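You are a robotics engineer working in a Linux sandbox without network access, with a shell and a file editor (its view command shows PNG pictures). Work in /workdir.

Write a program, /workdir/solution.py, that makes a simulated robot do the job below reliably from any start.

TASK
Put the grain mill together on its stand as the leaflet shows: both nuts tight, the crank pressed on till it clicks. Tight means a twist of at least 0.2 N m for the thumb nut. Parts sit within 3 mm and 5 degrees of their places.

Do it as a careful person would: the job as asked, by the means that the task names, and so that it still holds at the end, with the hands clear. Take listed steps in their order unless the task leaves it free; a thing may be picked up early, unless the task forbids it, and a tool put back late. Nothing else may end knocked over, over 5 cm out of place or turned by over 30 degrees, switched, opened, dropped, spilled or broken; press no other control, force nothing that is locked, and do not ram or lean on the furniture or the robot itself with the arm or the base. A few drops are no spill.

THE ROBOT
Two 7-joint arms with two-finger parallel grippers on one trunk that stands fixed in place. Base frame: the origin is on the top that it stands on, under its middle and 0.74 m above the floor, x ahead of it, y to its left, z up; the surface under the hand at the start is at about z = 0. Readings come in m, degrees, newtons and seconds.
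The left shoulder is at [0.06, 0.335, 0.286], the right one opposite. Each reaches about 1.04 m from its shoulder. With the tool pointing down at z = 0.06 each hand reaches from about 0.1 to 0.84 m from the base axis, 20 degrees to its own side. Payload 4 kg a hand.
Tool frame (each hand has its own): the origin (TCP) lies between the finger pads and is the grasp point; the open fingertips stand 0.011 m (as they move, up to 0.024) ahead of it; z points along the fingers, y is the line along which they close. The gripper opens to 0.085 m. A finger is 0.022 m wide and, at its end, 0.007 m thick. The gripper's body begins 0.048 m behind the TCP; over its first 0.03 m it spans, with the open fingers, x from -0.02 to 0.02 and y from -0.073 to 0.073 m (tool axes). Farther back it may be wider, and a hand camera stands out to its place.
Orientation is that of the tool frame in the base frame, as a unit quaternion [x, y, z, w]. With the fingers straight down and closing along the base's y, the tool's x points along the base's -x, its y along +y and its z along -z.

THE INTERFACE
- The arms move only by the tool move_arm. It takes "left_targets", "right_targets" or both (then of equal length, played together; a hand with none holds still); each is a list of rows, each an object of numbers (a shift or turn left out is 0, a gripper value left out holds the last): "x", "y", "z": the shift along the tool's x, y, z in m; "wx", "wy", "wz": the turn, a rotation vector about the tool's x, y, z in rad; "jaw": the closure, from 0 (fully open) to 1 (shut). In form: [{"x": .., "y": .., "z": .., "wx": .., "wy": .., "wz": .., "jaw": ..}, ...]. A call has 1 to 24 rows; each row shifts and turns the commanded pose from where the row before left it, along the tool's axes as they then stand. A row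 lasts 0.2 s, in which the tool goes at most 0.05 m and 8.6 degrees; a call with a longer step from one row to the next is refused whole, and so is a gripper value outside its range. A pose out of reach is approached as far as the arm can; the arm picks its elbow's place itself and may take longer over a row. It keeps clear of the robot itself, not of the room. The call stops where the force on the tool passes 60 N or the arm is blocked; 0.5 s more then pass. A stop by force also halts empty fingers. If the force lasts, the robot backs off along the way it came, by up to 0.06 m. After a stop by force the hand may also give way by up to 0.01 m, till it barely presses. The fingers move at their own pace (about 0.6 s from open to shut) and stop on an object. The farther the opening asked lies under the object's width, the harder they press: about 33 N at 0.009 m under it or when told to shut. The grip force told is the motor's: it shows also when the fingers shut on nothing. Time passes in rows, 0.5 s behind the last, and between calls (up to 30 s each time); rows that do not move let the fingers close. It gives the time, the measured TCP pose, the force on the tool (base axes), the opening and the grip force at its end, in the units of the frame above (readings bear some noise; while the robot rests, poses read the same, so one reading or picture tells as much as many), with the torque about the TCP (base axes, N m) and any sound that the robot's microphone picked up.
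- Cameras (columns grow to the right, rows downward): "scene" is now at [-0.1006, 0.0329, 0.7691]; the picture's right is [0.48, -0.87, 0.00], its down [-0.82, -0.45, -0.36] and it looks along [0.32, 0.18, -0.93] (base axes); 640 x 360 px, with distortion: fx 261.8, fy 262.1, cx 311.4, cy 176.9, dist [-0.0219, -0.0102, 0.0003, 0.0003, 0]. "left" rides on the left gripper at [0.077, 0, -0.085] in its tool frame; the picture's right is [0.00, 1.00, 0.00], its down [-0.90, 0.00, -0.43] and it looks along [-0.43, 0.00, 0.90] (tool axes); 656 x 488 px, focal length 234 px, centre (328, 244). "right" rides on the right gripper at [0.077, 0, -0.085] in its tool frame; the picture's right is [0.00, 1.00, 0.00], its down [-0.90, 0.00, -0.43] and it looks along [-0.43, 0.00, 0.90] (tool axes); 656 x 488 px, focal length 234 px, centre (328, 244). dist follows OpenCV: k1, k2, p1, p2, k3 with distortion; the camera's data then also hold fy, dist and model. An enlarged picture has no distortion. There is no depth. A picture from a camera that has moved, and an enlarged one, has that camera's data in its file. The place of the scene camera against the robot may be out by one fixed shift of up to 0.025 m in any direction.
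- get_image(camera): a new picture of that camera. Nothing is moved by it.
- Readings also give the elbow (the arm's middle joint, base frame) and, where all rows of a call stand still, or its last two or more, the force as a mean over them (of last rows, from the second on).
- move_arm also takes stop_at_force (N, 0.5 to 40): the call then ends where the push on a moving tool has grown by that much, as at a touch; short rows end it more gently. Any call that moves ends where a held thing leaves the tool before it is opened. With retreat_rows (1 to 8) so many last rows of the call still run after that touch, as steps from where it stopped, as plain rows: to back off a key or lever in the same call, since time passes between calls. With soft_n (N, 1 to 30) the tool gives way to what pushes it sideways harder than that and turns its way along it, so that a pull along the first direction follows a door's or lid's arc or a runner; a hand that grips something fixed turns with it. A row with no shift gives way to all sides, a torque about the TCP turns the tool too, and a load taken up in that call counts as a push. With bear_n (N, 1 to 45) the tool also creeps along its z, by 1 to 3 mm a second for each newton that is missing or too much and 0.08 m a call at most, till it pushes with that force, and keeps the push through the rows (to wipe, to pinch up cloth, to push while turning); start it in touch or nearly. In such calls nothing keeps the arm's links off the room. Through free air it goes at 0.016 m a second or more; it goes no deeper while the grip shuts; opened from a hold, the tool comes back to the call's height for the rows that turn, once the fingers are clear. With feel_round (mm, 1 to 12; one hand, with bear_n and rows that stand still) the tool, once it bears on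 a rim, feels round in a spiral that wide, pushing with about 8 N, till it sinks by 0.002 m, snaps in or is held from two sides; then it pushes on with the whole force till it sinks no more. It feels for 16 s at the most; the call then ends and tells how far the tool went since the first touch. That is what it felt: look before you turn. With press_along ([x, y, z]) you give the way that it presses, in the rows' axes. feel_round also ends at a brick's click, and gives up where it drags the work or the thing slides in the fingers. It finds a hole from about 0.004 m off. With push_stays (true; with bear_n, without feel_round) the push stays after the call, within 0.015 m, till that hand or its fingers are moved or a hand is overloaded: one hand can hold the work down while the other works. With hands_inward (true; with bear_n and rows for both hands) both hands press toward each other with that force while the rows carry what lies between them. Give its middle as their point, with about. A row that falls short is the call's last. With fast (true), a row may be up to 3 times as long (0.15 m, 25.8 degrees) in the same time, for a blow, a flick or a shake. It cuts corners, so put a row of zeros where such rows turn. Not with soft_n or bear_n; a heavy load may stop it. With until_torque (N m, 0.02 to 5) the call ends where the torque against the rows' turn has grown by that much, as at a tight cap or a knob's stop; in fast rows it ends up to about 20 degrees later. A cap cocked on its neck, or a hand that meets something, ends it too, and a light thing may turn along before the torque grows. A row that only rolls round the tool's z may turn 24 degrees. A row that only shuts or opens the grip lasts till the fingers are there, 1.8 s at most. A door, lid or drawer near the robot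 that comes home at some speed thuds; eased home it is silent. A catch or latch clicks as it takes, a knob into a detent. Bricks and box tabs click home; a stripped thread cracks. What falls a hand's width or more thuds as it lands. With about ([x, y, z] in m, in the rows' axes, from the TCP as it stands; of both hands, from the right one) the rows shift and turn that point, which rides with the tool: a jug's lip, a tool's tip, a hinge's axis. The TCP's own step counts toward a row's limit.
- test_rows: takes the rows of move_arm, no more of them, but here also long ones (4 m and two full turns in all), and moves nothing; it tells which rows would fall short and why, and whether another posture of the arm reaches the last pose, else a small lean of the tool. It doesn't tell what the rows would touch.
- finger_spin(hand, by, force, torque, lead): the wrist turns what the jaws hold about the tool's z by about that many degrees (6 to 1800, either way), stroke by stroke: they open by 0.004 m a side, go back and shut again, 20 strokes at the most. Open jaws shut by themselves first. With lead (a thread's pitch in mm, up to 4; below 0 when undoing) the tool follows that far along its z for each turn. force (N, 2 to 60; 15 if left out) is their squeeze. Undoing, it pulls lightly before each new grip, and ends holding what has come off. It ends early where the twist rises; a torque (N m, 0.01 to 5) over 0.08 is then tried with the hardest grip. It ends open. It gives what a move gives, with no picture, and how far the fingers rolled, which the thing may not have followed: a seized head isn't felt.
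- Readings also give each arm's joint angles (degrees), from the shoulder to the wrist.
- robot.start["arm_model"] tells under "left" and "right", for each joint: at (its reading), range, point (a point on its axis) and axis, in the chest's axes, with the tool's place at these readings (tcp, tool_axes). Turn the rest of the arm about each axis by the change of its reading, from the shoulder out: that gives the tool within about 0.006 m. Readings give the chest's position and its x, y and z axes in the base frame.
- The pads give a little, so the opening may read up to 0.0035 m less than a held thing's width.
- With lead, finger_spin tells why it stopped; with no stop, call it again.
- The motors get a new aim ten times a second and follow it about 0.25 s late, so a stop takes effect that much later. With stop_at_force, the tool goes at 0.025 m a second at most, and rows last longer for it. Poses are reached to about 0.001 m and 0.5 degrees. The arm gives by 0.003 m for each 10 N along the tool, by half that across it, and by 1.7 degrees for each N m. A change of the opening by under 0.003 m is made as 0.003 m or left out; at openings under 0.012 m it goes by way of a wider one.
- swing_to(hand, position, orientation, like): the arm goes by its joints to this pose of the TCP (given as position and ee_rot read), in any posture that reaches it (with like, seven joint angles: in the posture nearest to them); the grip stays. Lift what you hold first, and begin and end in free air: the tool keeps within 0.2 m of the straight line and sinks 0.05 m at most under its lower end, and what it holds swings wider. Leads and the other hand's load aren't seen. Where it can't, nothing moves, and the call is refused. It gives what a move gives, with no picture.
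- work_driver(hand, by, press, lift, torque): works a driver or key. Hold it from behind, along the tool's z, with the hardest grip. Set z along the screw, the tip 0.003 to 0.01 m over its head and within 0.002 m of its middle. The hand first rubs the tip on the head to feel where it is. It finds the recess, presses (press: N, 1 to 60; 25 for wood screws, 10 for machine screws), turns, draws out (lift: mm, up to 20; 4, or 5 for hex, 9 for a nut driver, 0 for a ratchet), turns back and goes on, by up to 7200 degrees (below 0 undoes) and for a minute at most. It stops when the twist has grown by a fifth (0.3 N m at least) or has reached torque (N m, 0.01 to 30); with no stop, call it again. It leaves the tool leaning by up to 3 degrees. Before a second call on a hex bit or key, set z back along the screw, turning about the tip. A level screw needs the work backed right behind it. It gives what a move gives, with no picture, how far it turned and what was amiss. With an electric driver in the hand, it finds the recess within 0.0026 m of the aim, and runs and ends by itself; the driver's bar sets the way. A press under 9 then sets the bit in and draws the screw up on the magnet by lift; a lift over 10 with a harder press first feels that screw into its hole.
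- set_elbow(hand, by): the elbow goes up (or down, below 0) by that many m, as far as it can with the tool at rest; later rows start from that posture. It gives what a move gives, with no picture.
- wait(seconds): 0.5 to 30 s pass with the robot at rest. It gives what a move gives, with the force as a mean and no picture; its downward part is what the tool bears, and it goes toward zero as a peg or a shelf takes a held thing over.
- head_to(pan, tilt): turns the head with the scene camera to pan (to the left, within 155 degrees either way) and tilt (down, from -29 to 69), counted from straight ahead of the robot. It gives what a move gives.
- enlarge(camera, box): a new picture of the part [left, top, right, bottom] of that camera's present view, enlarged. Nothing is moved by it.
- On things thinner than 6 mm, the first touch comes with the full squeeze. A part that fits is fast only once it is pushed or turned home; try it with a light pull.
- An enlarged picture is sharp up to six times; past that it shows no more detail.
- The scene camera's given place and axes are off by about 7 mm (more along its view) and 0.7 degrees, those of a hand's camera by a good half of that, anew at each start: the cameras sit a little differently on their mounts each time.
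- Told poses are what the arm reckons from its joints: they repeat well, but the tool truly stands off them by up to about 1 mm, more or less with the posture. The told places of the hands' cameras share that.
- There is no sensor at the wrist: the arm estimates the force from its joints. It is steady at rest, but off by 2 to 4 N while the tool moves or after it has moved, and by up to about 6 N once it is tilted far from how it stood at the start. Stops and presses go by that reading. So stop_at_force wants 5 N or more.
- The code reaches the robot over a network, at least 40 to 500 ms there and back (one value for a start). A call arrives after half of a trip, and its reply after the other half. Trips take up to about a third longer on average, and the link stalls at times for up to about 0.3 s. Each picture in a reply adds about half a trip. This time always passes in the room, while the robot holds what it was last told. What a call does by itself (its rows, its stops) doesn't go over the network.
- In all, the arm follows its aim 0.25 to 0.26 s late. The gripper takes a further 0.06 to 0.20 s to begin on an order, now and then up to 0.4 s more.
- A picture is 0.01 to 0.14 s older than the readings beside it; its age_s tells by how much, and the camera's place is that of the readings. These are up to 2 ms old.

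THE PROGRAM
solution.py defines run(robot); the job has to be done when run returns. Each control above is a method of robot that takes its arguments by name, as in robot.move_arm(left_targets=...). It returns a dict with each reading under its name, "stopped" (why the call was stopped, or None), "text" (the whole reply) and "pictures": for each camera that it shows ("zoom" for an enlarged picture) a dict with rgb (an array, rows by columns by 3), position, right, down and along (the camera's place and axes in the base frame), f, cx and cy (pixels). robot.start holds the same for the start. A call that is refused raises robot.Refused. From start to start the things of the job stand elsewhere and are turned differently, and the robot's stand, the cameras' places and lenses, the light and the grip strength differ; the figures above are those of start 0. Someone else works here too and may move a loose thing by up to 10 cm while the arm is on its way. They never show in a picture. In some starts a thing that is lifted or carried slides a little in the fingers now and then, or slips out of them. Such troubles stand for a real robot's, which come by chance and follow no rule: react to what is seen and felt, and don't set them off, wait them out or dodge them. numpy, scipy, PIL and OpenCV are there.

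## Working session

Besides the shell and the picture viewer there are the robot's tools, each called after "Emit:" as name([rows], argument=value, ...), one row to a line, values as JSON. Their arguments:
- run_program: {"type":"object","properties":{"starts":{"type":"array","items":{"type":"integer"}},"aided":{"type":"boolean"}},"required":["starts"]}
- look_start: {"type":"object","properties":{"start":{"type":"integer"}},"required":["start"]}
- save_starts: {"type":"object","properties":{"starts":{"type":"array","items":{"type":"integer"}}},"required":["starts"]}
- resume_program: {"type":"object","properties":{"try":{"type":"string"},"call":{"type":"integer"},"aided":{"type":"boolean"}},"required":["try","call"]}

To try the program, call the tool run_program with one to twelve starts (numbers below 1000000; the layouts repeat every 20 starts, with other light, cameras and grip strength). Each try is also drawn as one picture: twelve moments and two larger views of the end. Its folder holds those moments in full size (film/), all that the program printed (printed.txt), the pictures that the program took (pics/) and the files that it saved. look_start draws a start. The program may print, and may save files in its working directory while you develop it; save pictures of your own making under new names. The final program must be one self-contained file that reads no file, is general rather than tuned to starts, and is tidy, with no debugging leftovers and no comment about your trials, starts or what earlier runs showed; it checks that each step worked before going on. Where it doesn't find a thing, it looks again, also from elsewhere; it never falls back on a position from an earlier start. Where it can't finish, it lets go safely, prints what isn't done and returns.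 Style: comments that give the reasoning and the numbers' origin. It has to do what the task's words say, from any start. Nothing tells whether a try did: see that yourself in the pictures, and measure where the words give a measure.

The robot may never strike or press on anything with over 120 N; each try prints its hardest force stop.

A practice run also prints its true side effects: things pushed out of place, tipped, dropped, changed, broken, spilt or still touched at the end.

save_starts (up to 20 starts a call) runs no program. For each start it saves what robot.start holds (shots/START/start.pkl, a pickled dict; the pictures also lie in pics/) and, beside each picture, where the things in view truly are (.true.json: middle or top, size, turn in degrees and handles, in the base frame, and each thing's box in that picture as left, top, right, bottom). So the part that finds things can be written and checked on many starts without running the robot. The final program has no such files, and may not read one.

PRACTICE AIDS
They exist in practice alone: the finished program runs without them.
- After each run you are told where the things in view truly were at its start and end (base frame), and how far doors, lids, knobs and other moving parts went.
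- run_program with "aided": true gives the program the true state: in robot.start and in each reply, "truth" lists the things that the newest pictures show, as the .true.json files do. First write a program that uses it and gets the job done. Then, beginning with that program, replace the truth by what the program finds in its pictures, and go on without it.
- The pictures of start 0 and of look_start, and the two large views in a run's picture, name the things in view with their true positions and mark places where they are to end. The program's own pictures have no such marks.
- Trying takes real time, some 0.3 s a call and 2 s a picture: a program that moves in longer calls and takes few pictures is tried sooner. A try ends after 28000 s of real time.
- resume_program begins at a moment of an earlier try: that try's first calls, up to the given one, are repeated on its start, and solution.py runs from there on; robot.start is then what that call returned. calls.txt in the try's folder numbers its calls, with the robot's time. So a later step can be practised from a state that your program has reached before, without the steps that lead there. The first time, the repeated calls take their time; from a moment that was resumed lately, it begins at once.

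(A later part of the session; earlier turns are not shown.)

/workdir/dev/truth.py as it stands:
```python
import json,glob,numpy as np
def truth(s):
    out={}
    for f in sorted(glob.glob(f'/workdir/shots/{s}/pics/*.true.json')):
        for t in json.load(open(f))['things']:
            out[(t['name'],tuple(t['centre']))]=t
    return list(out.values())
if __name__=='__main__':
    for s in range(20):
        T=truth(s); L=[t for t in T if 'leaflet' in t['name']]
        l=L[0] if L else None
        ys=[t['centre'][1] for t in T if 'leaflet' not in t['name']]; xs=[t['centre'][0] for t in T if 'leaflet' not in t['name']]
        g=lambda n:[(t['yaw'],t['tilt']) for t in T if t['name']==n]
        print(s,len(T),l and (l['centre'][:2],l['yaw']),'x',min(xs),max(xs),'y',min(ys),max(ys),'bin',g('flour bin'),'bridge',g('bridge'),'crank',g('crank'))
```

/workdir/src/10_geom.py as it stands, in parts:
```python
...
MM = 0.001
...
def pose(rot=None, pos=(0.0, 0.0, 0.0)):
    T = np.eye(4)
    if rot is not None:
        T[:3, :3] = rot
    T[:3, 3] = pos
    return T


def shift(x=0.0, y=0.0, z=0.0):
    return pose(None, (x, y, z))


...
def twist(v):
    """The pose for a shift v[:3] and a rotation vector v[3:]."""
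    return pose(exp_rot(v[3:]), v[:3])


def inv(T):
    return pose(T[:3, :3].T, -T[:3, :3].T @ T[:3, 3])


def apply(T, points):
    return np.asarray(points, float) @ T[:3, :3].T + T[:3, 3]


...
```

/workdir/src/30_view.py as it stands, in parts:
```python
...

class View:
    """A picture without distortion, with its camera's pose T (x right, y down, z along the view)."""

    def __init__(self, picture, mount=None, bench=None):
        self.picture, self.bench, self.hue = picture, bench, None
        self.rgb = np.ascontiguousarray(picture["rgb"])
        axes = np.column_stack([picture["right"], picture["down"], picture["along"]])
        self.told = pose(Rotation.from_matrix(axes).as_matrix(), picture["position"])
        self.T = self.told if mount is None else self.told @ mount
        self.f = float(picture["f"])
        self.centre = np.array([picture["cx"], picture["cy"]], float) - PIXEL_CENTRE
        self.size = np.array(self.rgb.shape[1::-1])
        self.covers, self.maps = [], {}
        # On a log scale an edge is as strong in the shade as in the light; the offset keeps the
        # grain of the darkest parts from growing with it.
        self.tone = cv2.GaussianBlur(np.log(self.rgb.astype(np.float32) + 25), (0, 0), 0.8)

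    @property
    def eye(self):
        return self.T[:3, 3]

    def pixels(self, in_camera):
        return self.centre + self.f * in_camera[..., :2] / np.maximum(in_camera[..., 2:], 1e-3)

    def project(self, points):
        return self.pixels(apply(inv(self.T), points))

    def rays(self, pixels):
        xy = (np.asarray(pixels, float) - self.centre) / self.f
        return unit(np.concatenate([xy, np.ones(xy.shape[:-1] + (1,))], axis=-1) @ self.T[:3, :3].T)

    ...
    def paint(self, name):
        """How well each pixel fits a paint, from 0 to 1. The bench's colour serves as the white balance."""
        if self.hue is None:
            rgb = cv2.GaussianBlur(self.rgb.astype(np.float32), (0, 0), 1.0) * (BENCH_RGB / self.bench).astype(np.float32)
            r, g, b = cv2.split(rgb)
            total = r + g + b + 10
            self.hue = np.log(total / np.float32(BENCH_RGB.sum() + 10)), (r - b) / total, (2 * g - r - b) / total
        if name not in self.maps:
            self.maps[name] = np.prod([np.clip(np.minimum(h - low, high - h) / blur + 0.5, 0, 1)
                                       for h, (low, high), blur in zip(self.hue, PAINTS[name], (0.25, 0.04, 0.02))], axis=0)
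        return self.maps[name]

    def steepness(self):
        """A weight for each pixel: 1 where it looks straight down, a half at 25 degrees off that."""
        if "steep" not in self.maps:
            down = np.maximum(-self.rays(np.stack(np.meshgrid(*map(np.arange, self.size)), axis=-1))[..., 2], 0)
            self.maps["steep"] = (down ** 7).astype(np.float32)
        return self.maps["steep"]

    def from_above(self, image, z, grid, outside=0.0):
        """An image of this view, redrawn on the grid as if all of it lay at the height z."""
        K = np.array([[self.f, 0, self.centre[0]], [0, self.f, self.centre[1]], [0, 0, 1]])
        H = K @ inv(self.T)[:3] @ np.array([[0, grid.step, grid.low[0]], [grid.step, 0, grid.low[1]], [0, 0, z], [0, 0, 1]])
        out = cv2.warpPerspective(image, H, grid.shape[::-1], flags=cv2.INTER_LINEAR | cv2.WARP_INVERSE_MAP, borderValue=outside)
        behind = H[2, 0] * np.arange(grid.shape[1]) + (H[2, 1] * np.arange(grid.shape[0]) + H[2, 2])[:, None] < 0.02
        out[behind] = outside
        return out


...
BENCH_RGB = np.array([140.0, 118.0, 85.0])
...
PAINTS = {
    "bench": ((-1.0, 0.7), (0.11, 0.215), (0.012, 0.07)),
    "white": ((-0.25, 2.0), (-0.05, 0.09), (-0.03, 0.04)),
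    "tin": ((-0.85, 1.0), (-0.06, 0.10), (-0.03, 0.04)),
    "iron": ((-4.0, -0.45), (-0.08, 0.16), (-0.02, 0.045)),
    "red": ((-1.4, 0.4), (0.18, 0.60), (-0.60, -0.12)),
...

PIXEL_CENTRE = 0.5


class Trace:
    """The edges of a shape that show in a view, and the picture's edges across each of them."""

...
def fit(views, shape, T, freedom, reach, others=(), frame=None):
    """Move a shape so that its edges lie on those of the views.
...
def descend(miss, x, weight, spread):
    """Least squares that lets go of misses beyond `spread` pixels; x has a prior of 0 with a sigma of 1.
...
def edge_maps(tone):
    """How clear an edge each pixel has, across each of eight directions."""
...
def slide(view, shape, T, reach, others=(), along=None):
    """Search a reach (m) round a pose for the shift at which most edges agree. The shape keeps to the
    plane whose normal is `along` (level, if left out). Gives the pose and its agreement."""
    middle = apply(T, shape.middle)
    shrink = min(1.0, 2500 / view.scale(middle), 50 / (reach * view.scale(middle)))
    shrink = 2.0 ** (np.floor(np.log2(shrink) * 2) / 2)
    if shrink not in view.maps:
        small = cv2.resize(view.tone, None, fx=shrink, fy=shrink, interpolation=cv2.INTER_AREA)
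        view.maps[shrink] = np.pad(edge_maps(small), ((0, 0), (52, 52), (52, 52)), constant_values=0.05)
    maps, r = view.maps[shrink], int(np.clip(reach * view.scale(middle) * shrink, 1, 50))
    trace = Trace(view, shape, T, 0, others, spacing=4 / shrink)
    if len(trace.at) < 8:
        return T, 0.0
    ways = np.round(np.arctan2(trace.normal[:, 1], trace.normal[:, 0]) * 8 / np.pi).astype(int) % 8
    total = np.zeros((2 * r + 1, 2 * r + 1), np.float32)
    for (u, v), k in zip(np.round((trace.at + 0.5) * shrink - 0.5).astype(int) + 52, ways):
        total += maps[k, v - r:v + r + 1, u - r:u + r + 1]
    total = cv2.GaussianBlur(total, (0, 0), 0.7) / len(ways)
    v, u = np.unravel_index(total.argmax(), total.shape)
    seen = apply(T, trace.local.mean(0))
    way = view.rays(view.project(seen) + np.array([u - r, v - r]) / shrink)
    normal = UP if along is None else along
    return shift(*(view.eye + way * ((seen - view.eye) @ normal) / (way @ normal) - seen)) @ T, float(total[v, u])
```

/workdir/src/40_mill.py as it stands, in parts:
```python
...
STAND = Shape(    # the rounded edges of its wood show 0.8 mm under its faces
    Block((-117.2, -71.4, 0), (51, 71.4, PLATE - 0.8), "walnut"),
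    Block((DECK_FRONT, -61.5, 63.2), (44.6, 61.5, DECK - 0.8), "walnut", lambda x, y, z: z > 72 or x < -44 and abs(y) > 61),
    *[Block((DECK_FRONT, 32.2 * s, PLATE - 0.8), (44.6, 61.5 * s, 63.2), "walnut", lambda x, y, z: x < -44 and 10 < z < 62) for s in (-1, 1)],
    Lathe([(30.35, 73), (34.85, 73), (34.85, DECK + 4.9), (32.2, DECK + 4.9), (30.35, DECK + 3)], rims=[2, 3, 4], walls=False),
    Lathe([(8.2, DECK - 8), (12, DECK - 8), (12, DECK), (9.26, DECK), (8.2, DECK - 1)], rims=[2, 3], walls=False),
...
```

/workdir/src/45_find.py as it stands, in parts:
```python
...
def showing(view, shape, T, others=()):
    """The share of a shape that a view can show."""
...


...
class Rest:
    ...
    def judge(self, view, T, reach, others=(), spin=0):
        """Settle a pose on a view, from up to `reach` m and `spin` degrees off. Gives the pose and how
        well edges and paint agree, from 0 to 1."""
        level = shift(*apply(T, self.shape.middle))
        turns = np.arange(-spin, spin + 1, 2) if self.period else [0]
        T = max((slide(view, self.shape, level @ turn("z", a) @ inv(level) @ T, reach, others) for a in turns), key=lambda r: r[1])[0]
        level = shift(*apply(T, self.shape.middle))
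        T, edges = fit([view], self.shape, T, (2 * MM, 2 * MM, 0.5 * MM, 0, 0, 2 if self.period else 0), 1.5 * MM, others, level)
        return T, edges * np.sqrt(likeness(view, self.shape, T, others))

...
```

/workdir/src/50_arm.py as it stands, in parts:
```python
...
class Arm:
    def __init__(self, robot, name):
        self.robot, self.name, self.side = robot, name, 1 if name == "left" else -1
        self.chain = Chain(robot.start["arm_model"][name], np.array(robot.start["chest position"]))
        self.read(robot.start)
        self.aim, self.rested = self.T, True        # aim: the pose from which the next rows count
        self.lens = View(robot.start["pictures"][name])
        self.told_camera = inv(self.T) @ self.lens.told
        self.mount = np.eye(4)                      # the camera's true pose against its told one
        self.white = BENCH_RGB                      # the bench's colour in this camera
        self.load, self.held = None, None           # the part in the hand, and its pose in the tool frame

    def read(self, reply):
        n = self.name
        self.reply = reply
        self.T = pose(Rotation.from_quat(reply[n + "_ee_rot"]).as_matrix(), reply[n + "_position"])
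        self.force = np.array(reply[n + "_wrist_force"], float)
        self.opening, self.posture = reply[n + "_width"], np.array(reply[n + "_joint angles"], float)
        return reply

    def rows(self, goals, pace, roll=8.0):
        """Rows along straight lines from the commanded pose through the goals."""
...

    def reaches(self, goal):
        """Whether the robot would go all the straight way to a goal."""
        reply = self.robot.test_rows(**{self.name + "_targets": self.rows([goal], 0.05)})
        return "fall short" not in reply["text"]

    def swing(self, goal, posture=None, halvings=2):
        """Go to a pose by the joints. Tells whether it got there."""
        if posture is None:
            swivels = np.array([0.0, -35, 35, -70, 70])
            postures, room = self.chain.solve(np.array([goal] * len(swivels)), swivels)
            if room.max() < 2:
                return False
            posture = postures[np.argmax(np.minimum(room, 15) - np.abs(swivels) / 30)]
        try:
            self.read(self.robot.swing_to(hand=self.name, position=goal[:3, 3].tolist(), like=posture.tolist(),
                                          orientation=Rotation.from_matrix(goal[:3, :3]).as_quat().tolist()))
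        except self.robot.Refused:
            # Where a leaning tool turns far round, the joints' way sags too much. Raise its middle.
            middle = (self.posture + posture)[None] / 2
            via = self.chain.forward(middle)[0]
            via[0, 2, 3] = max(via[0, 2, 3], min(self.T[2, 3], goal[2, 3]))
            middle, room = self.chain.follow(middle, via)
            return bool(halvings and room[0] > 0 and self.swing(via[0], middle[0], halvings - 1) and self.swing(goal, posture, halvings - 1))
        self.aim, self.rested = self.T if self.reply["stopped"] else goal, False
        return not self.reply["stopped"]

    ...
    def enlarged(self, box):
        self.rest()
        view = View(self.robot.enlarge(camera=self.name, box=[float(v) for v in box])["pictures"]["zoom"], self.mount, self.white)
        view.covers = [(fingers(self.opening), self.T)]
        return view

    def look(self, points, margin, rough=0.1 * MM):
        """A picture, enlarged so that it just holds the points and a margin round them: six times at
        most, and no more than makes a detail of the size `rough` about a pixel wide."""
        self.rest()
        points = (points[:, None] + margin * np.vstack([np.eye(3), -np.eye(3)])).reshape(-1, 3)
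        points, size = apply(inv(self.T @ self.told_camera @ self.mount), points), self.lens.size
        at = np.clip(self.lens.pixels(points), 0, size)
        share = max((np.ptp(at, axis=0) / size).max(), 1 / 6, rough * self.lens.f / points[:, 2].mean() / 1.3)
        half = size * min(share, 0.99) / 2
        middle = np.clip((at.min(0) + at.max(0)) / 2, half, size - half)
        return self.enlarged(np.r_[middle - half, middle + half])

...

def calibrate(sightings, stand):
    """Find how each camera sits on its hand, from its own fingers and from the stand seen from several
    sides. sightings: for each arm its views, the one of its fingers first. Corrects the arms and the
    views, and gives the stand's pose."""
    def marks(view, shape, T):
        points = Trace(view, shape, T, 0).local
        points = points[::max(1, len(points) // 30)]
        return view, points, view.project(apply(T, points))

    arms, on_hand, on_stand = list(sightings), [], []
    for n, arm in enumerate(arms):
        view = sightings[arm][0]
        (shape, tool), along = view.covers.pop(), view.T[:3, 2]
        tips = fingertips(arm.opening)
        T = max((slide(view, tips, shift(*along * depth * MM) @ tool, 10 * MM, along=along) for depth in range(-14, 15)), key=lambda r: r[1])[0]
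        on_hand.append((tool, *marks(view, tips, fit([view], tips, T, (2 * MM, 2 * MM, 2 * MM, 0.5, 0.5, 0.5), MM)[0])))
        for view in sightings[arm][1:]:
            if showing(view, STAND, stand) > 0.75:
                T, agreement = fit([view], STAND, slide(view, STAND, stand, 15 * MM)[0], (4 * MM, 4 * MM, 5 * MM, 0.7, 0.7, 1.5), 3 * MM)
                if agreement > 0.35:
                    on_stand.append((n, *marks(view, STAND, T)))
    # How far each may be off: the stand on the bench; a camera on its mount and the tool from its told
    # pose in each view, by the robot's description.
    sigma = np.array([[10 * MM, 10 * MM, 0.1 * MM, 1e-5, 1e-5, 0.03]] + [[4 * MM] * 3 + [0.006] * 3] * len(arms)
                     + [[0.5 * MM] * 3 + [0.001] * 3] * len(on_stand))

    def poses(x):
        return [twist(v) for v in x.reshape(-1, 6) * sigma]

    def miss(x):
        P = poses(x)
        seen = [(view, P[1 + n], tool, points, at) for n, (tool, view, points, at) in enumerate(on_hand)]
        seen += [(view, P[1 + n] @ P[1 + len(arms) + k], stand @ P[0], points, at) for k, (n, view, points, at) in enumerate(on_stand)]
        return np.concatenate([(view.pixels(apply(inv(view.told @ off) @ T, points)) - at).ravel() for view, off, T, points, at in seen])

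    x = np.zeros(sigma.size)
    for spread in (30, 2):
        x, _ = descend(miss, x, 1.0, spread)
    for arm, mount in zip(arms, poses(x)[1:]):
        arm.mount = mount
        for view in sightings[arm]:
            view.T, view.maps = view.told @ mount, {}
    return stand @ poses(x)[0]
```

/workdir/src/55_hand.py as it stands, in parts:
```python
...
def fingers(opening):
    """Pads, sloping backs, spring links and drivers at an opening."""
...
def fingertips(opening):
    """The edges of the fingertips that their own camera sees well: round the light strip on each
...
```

```bash
cd /workdir && cp -r src /tmp/src_before_rewrite && cat > /tmp/e.py <<'E'
import sys; sys.path.insert(0,'dev'); from ed import ed
ed('30_view.py',
('class View:','    @property'), '''class View:
    """A picture without distortion, with its camera's pose T (x right, y down, z along the view) and
    the colour that the bench has in it."""

    def __init__(self, picture, T, bench=None):
        self.picture, self.T, self.bench = picture, T, bench
        self.rgb = np.ascontiguousarray(picture["rgb"])
        self.f = float(picture["f"])
        self.centre = np.array([picture["cx"], picture["cy"]], float) - 0.5     # OpenCV counts from a pixel's middle
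        self.size = np.array(self.rgb.shape[1::-1])
        self.covers = []        # (shape, pose) of what stands in the way: the hand's own fingers
        self.maps = {}          # images worked out from the picture, as bytes to save memory
        # On a log scale an edge is as strong in the shade as in the light; the offset keeps the
        # grain of the darkest parts from growing with it.
        self.tone = cv2.GaussianBlur(np.log(self.rgb.astype(np.float32) + 25), (0, 0), 0.8)

''',
('        if self.hue is None:','    def from_above'), '''        if name not in self.maps:
            r, g, b = cv2.split(cv2.GaussianBlur(self.rgb.astype(np.float32), (0, 0), 1.0) * np.float32(BENCH_RGB / self.bench))
            total = r + g + b + 10
            hues = np.log(total / np.float32(BENCH_RGB.sum() + 10)), (r - b) / total, (2 * g - r - b) / total
            self.maps[name] = np.uint8(255 * np.prod([np.clip(np.minimum(h - low, high - h) / blur + 0.5, 0, 1)
                                                      for h, (low, high), blur in zip(hues, PAINTS[name], (0.25, 0.04, 0.02))], axis=0))
        return self.maps[name] / np.float32(255)

    def steepness(self):
        """A weight for each pixel: 1 where it looks straight down, a half at 25 degrees off that."""
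        coarse = np.stack(np.meshgrid(*[(np.arange(16) + 0.5) * n / 16 for n in self.size]), axis=-1)
        return cv2.resize(np.float32(np.maximum(-self.rays(coarse)[..., 2], 0) ** 7), self.rgb.shape[1::-1])

''',
'''

PIXEL_CENTRE = 0.5

''','''
''',
"view.maps[shrink] = np.pad(edge_maps(small), ((0, 0), (52, 52), (52, 52)), constant_values=0.05)",
"view.maps[shrink] = np.pad(np.uint8(255 * np.array(edge_maps(small))), ((0, 0), (52, 52), (52, 52)), constant_values=13)",
"(0, 0), 0.7) / len(ways)","(0, 0), 0.7) / (255 * len(ways))")
ed('45_find.py',"(2 * MM, 2 * MM, 0.5 * MM, 0, 0, 2 if self.period else 0)","(2 * MM, 2 * MM, 0, 0, 0, 2 if self.period else 0)")
ed('50_arm.py',
('        self.read(robot.start)\n','        self.force ='), '''        self.offset = np.zeros(3)                   # the tool's true place against its told one
        self.read(robot.start)
        self.aim, self.rested = self.T, True        # aim: the pose from which the next rows count
        picture = robot.start["pictures"][name]
        axes = Rotation.from_matrix(np.column_stack([picture["right"], picture["down"], picture["along"]]))
        self.lens = View(picture, pose(axes.as_matrix(), picture["position"]))
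        self.camera = inv(self.T) @ self.lens.T     # in the tool frame
        self.white = BENCH_RGB                      # the bench's colour in this camera
        self.grasp = None

    def read(self, reply):
        n = self.name
        self.reply = reply
        self.T = pose(Rotation.from_quat(reply[n + "_ee_rot"]).as_matrix(), reply[n + "_position"] + self.offset)
''',
('    def reaches(self','    def swing'), '''    def reaches(self, *goals):
        """Whether the robot would go all the way through the goals."""
        goals = goals[::-1][::1 + len(goals) // 12][::-1]
        return "fall short" not in self.robot.test_rows(**{self.name + "_targets": self.rows(goals, 1.0, 90)})["text"]

''',
"position=goal[:3, 3].tolist()","position=(goal[:3, 3] - self.offset).tolist()",
('        view = View(self.robot.enlarge','    def look(self'), '''        picture = self.robot.enlarge(camera=self.name, box=[float(v) for v in box])["pictures"]["zoom"]
        view = View(picture, self.T @ self.camera, self.white)
        view.covers = [(fingers(self.opening), self.T)]
        return view

''',
"inv(self.T @ self.told_camera @ self.mount)","inv(self.T @ self.camera)",
('def calibrate(',None), '''def calibrate(sightings, stand):
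    """Find how each camera sits on its hand and how far each tool is off its told place, from the
    hand's own fingers and from the stand seen from several sides. sightings: for each arm its views,
    the one of its fingers first. Corrects the arms and the views, and gives the stand's pose."""
    def marks(view, shape, T):
        points = Trace(view, shape, T, 0).local
        points = points[::max(1, len(points) // 30)]
        return view, points, view.project(apply(T, points))

    arms, on_hand, on_stand = list(sightings), [], []
    for n, arm in enumerate(arms):
        view = sightings[arm][0]
        tool, along, tips = view.covers.pop()[1], view.T[:3, 2], fingertips(arm.opening)
        T = max((slide(view, tips, shift(*along * depth * MM) @ tool, 10 * MM, along=along) for depth in range(-16, 17)), key=lambda r: r[1])[0]
        on_hand.append(marks(view, tips, fit([view], tips, T, (2 * MM, 2 * MM, 2 * MM, 0.5, 0.5, 0.5), MM)[0]))
        for view in sightings[arm][1:]:
            if showing(view, STAND, stand) > 0.75:
                T, agreement = fit([view], STAND, slide(view, STAND, stand, 15 * MM)[0], (4 * MM, 4 * MM, 5 * MM, 0.7, 0.7, 1.5), 3 * MM)
                if agreement > 0.35:
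                    on_stand.append((n, view.T @ inv(arm.camera), *marks(view, STAND, T)))
    # How far each may be off: the stand on the bench; by the robot's description each camera on its
    # mount, and each tool from its told pose, throughout and in the single view.
    sigma = np.array([[10 * MM, 10 * MM, 0, 0, 0, 0.03]] + [[4 * MM] * 3 + [0.006] * 3] * 2 + [[0.8 * MM] * 3 + [0] * 3] * 2
                     + [[0.4 * MM] * 3 + [0.001] * 3] * len(on_stand))

    def poses(x):
        P = [twist(v) for v in x.reshape(-1, 6) * sigma]
        return stand @ P[0], [arm.camera @ mount for arm, mount in zip(arms, P[1:3])], P[3:5], P[5:]

    def miss(x):
        T, cameras, offsets, errors = poses(x)
        seen = [(inv(camera), *marked) for camera, marked in zip(cameras, on_hand)]
        seen += [(inv(offsets[n] @ tool @ error @ cameras[n]) @ T, *marked) for error, (n, tool, *marked) in zip(errors, on_stand)]
        return np.concatenate([(view.pixels(apply(P, points)) - at).ravel() for P, view, points, at in seen])

    x = np.zeros(sigma.size)
    for spread in (30, 2):
        x, _ = descend(miss, x, 1.0, spread)
    T, cameras, offsets, _ = poses(x)
    for arm, camera, offset in zip(arms, cameras, offsets):
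        for view in sightings[arm]:
            view.T = offset @ view.T @ inv(arm.camera) @ camera
        arm.camera, arm.offset, arm.aim, arm.T = camera, offset[:3, 3], offset @ arm.aim, offset @ arm.T
    return T
''')
E
python3 /tmp/e.py; cat dev/t_plan.py dev/t_holds.py; python3 - <<'E'
import sys; sys.path.insert(0,'/workdir/dev')
from truth import truth
for t in truth(0): print(t['name'],t.get('size'),t['centre'],t['tilt'],{k:v for k,v in t.items() if k not in('name','size','centre','tilt','yaw','box')})
E
```

```text
exec(open('/workdir/dev/data.py').read())
def views(s):
    log=survey(s); V=[]
    for h in ('left','right'):
        b=np.median(np.vstack([e['zoom']['rgb'][::4,::4].reshape(-1,3) for e in log if e['hand']==h and e['T'][0,3]<0.4]),0)
        for e in log:
            if e['hand']==h:
                v=View(e['zoom'],None,b); v.covers=[(fingers(e['w']),e['T'])]; V.append(v)
    return V
class R: pass
def world(s):
    r=R(); r.start=pickle.load(open(f'/workdir/shots/{s}/start.pkl','rb'))
    B=Bench([Arm(r,'left'),Arm(r,'right')]); TR=truth(s); used=[]
    for p in B.parts+[B.holder]:
        t=[t for t in TR if p.name.endswith(t['name']) and t not in used and not(t['name']=='spindle' and p is B.holder)]
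        if not t and p is B.holder: p.T=B.part('spindle').T@inv(IN_HOLDER); continue
        used.append(t[0]); p.T=true_pose(t[0])
        if p.name=='crank':
            p.rest=min(p.rests[1:],key=lambda r:np.linalg.norm(r.T[2,:3]-p.T[2,:3]))
            m=apply(p.T,p.shape.middle); p.T=shift(*m[:2])@turn('z',heading(p.T[:,0]))@p.rest.poses[0]
    f=f'/tmp/world{s}.pkl'
    if not os.path.exists(f):
        V=views(s); B.stand=Rest(STAND,period=360).find(V,np.array([0.35,0]),count=3)[0][1]
        pickle.dump((B.stand,map_relief(V,B.things()+[(ROBOT,np.eye(4))])),open(f,'wb'))
    B.stand,B.relief=pickle.load(open(f,'rb'))
    return B
if __name__=='__main__':
  for s in map(int,sys.argv[1:]):
    B=world(s); line=f'{s}:'; t0=time.time()
    for p in B.parts:
        seat=B.stand@p.seat; line+=f" {p.name.split()[-1][:4]}="
        for k in range(4):
            try: pl,rest=B.route(p,p.rests[0].alike(seat@shift(x=-0.034 if p.name=='flour bin' else 0)))
            except Mishap: line+='NONE'; break
            line+=f"{pl.arm.name[0]}{lean(pl.hold.T@DOWN):.0f}/{pl.picks[0].cost:.0f}/{pl.places[0].cost:.0f}"
            if rest is None: break
            line+='>'; p.T,p.rest=pl.places[0].T@inv(pl.grip),rest
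        p.T=seat
    print(line,f'{time.time()-t0:.0f}s',flush=True)
exec(open('/workdir/dev/dv.py').read())
from scipy.spatial import cKDTree
Z=dict(bush=64.8,spindle=66.8,spacer=87.8,cone=96.8,housing=72,ring=98,hopper=110)
S=dict(bush=BUSH,spindle=SPINDLE,spacer=SPACER,cone=CONE,housing=HOUSING,ring=RING_BURR,hopper=HOPPER)
def tree(upto):
    P=[STAND.surface(1.5*MM)]
    for n in S:
        if n==upto: break
        P.append(S[n].surface(1*MM)+[0,0,Z[n]*MM])
    return cKDTree(np.vstack(P))
for n,w,lows,asides in (('spacer',19.4,(1,),(2,4)),('cone',33,(1,),(2,5,8)),('housing',59.8,(16,),(11,13,15)),('ring',50.8,(13,15),(3,5,8))):
    t=tree(n); H=hand_points(w*MM,(w+4)*MM)
    for tilt in (30,35,40,45,50):
        line=f'{n} {tilt}:'
        for low in lows:
            for a in asides:
                P=apply(shift(z=Z[n]*MM)@Hold(w,low,tilt,a,yaw=180).T,H)
                D=np.min([t.query(P+[0,0,dz*MM],distance_upper_bound=0.02)[0] for dz in (0,4,8,15,25)],0)
                i=D.argmin(); line+=f' {low}/{a}:{D[i]/MM:.1f}@{np.round(H[i]/MM).astype(int).tolist()}'
        print(line)
flour bin [0.06, 0.1, 0.046] [0.141, 0.197, 0.023] 0 {'foot_top_z': [0.0, 0.046]}
bush [0.024, 0.023, 0.018] [0.184, -0.13, 0.009] 0 {'foot_top_z': [0.0, 0.018]}
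spindle [0.018, 0.018, 0.134] [0.428, -0.196, 0.081] 0 {'foot_top_z': [0.014, 0.148]}
spacer [0.02, 0.019, 0.009] [0.243, 0.024, 0.005] 0 {'foot_top_z': [0.0, 0.009]}
cone burr [0.034, 0.032, 0.026] [0.466, 0.107, 0.013] 0 {'foot_top_z': [0.0, 0.026]}
burr housing [0.06, 0.06, 0.038] [0.306, 0.397, 0.019] 0 {'foot_top_z': [0.0, 0.038]}
ring burr [0.051, 0.051, 0.024] [0.168, -0.016, 0.012] 0 {'foot_top_z': [0.0, 0.024]}
hopper [0.088, 0.088, 0.046] [0.433, 0.307, 0.023] 0 {'foot_top_z': [0.0, 0.046]}
bridge [0.128, 0.026, 0.01] [0.296, 0.163, 0.005] 0 {'foot_top_z': [0.0, 0.01]}
bush [0.024, 0.023, 0.018] [0.107, -0.155, 0.009] 0 {'foot_top_z': [0.0, 0.018]}
setting ring [0.032, 0.032, 0.01] [0.315, -0.223, 0.005] 0 {'foot_top_z': [0.0, 0.01]}
thumb nut [0.026, 0.026, 0.014] [0.477, 0.028, 0.007] 0 {'foot_top_z': [0.0, 0.014]}
thumb nut [0.026, 0.026, 0.014] [0.244, -0.126, 0.007] 0 {'foot_top_z': [0.0, 0.014]}
crank [0.095, 0.024, 0.037] [0.429, -0.084, 0.012] 88 {'foot_top_z': [-0.002, 0.025]}
spindle holder [0.06, 0.06, 0.03] [0.428, -0.196, 0.015] 0 {'foot_top_z': [0.0, 0.03]}
grain mill leaflet [0.42, 0.193, 0.265] [0.613, 0.031, 0.133] 0 {'foot_top_z': [0.0, 0.265]}
```

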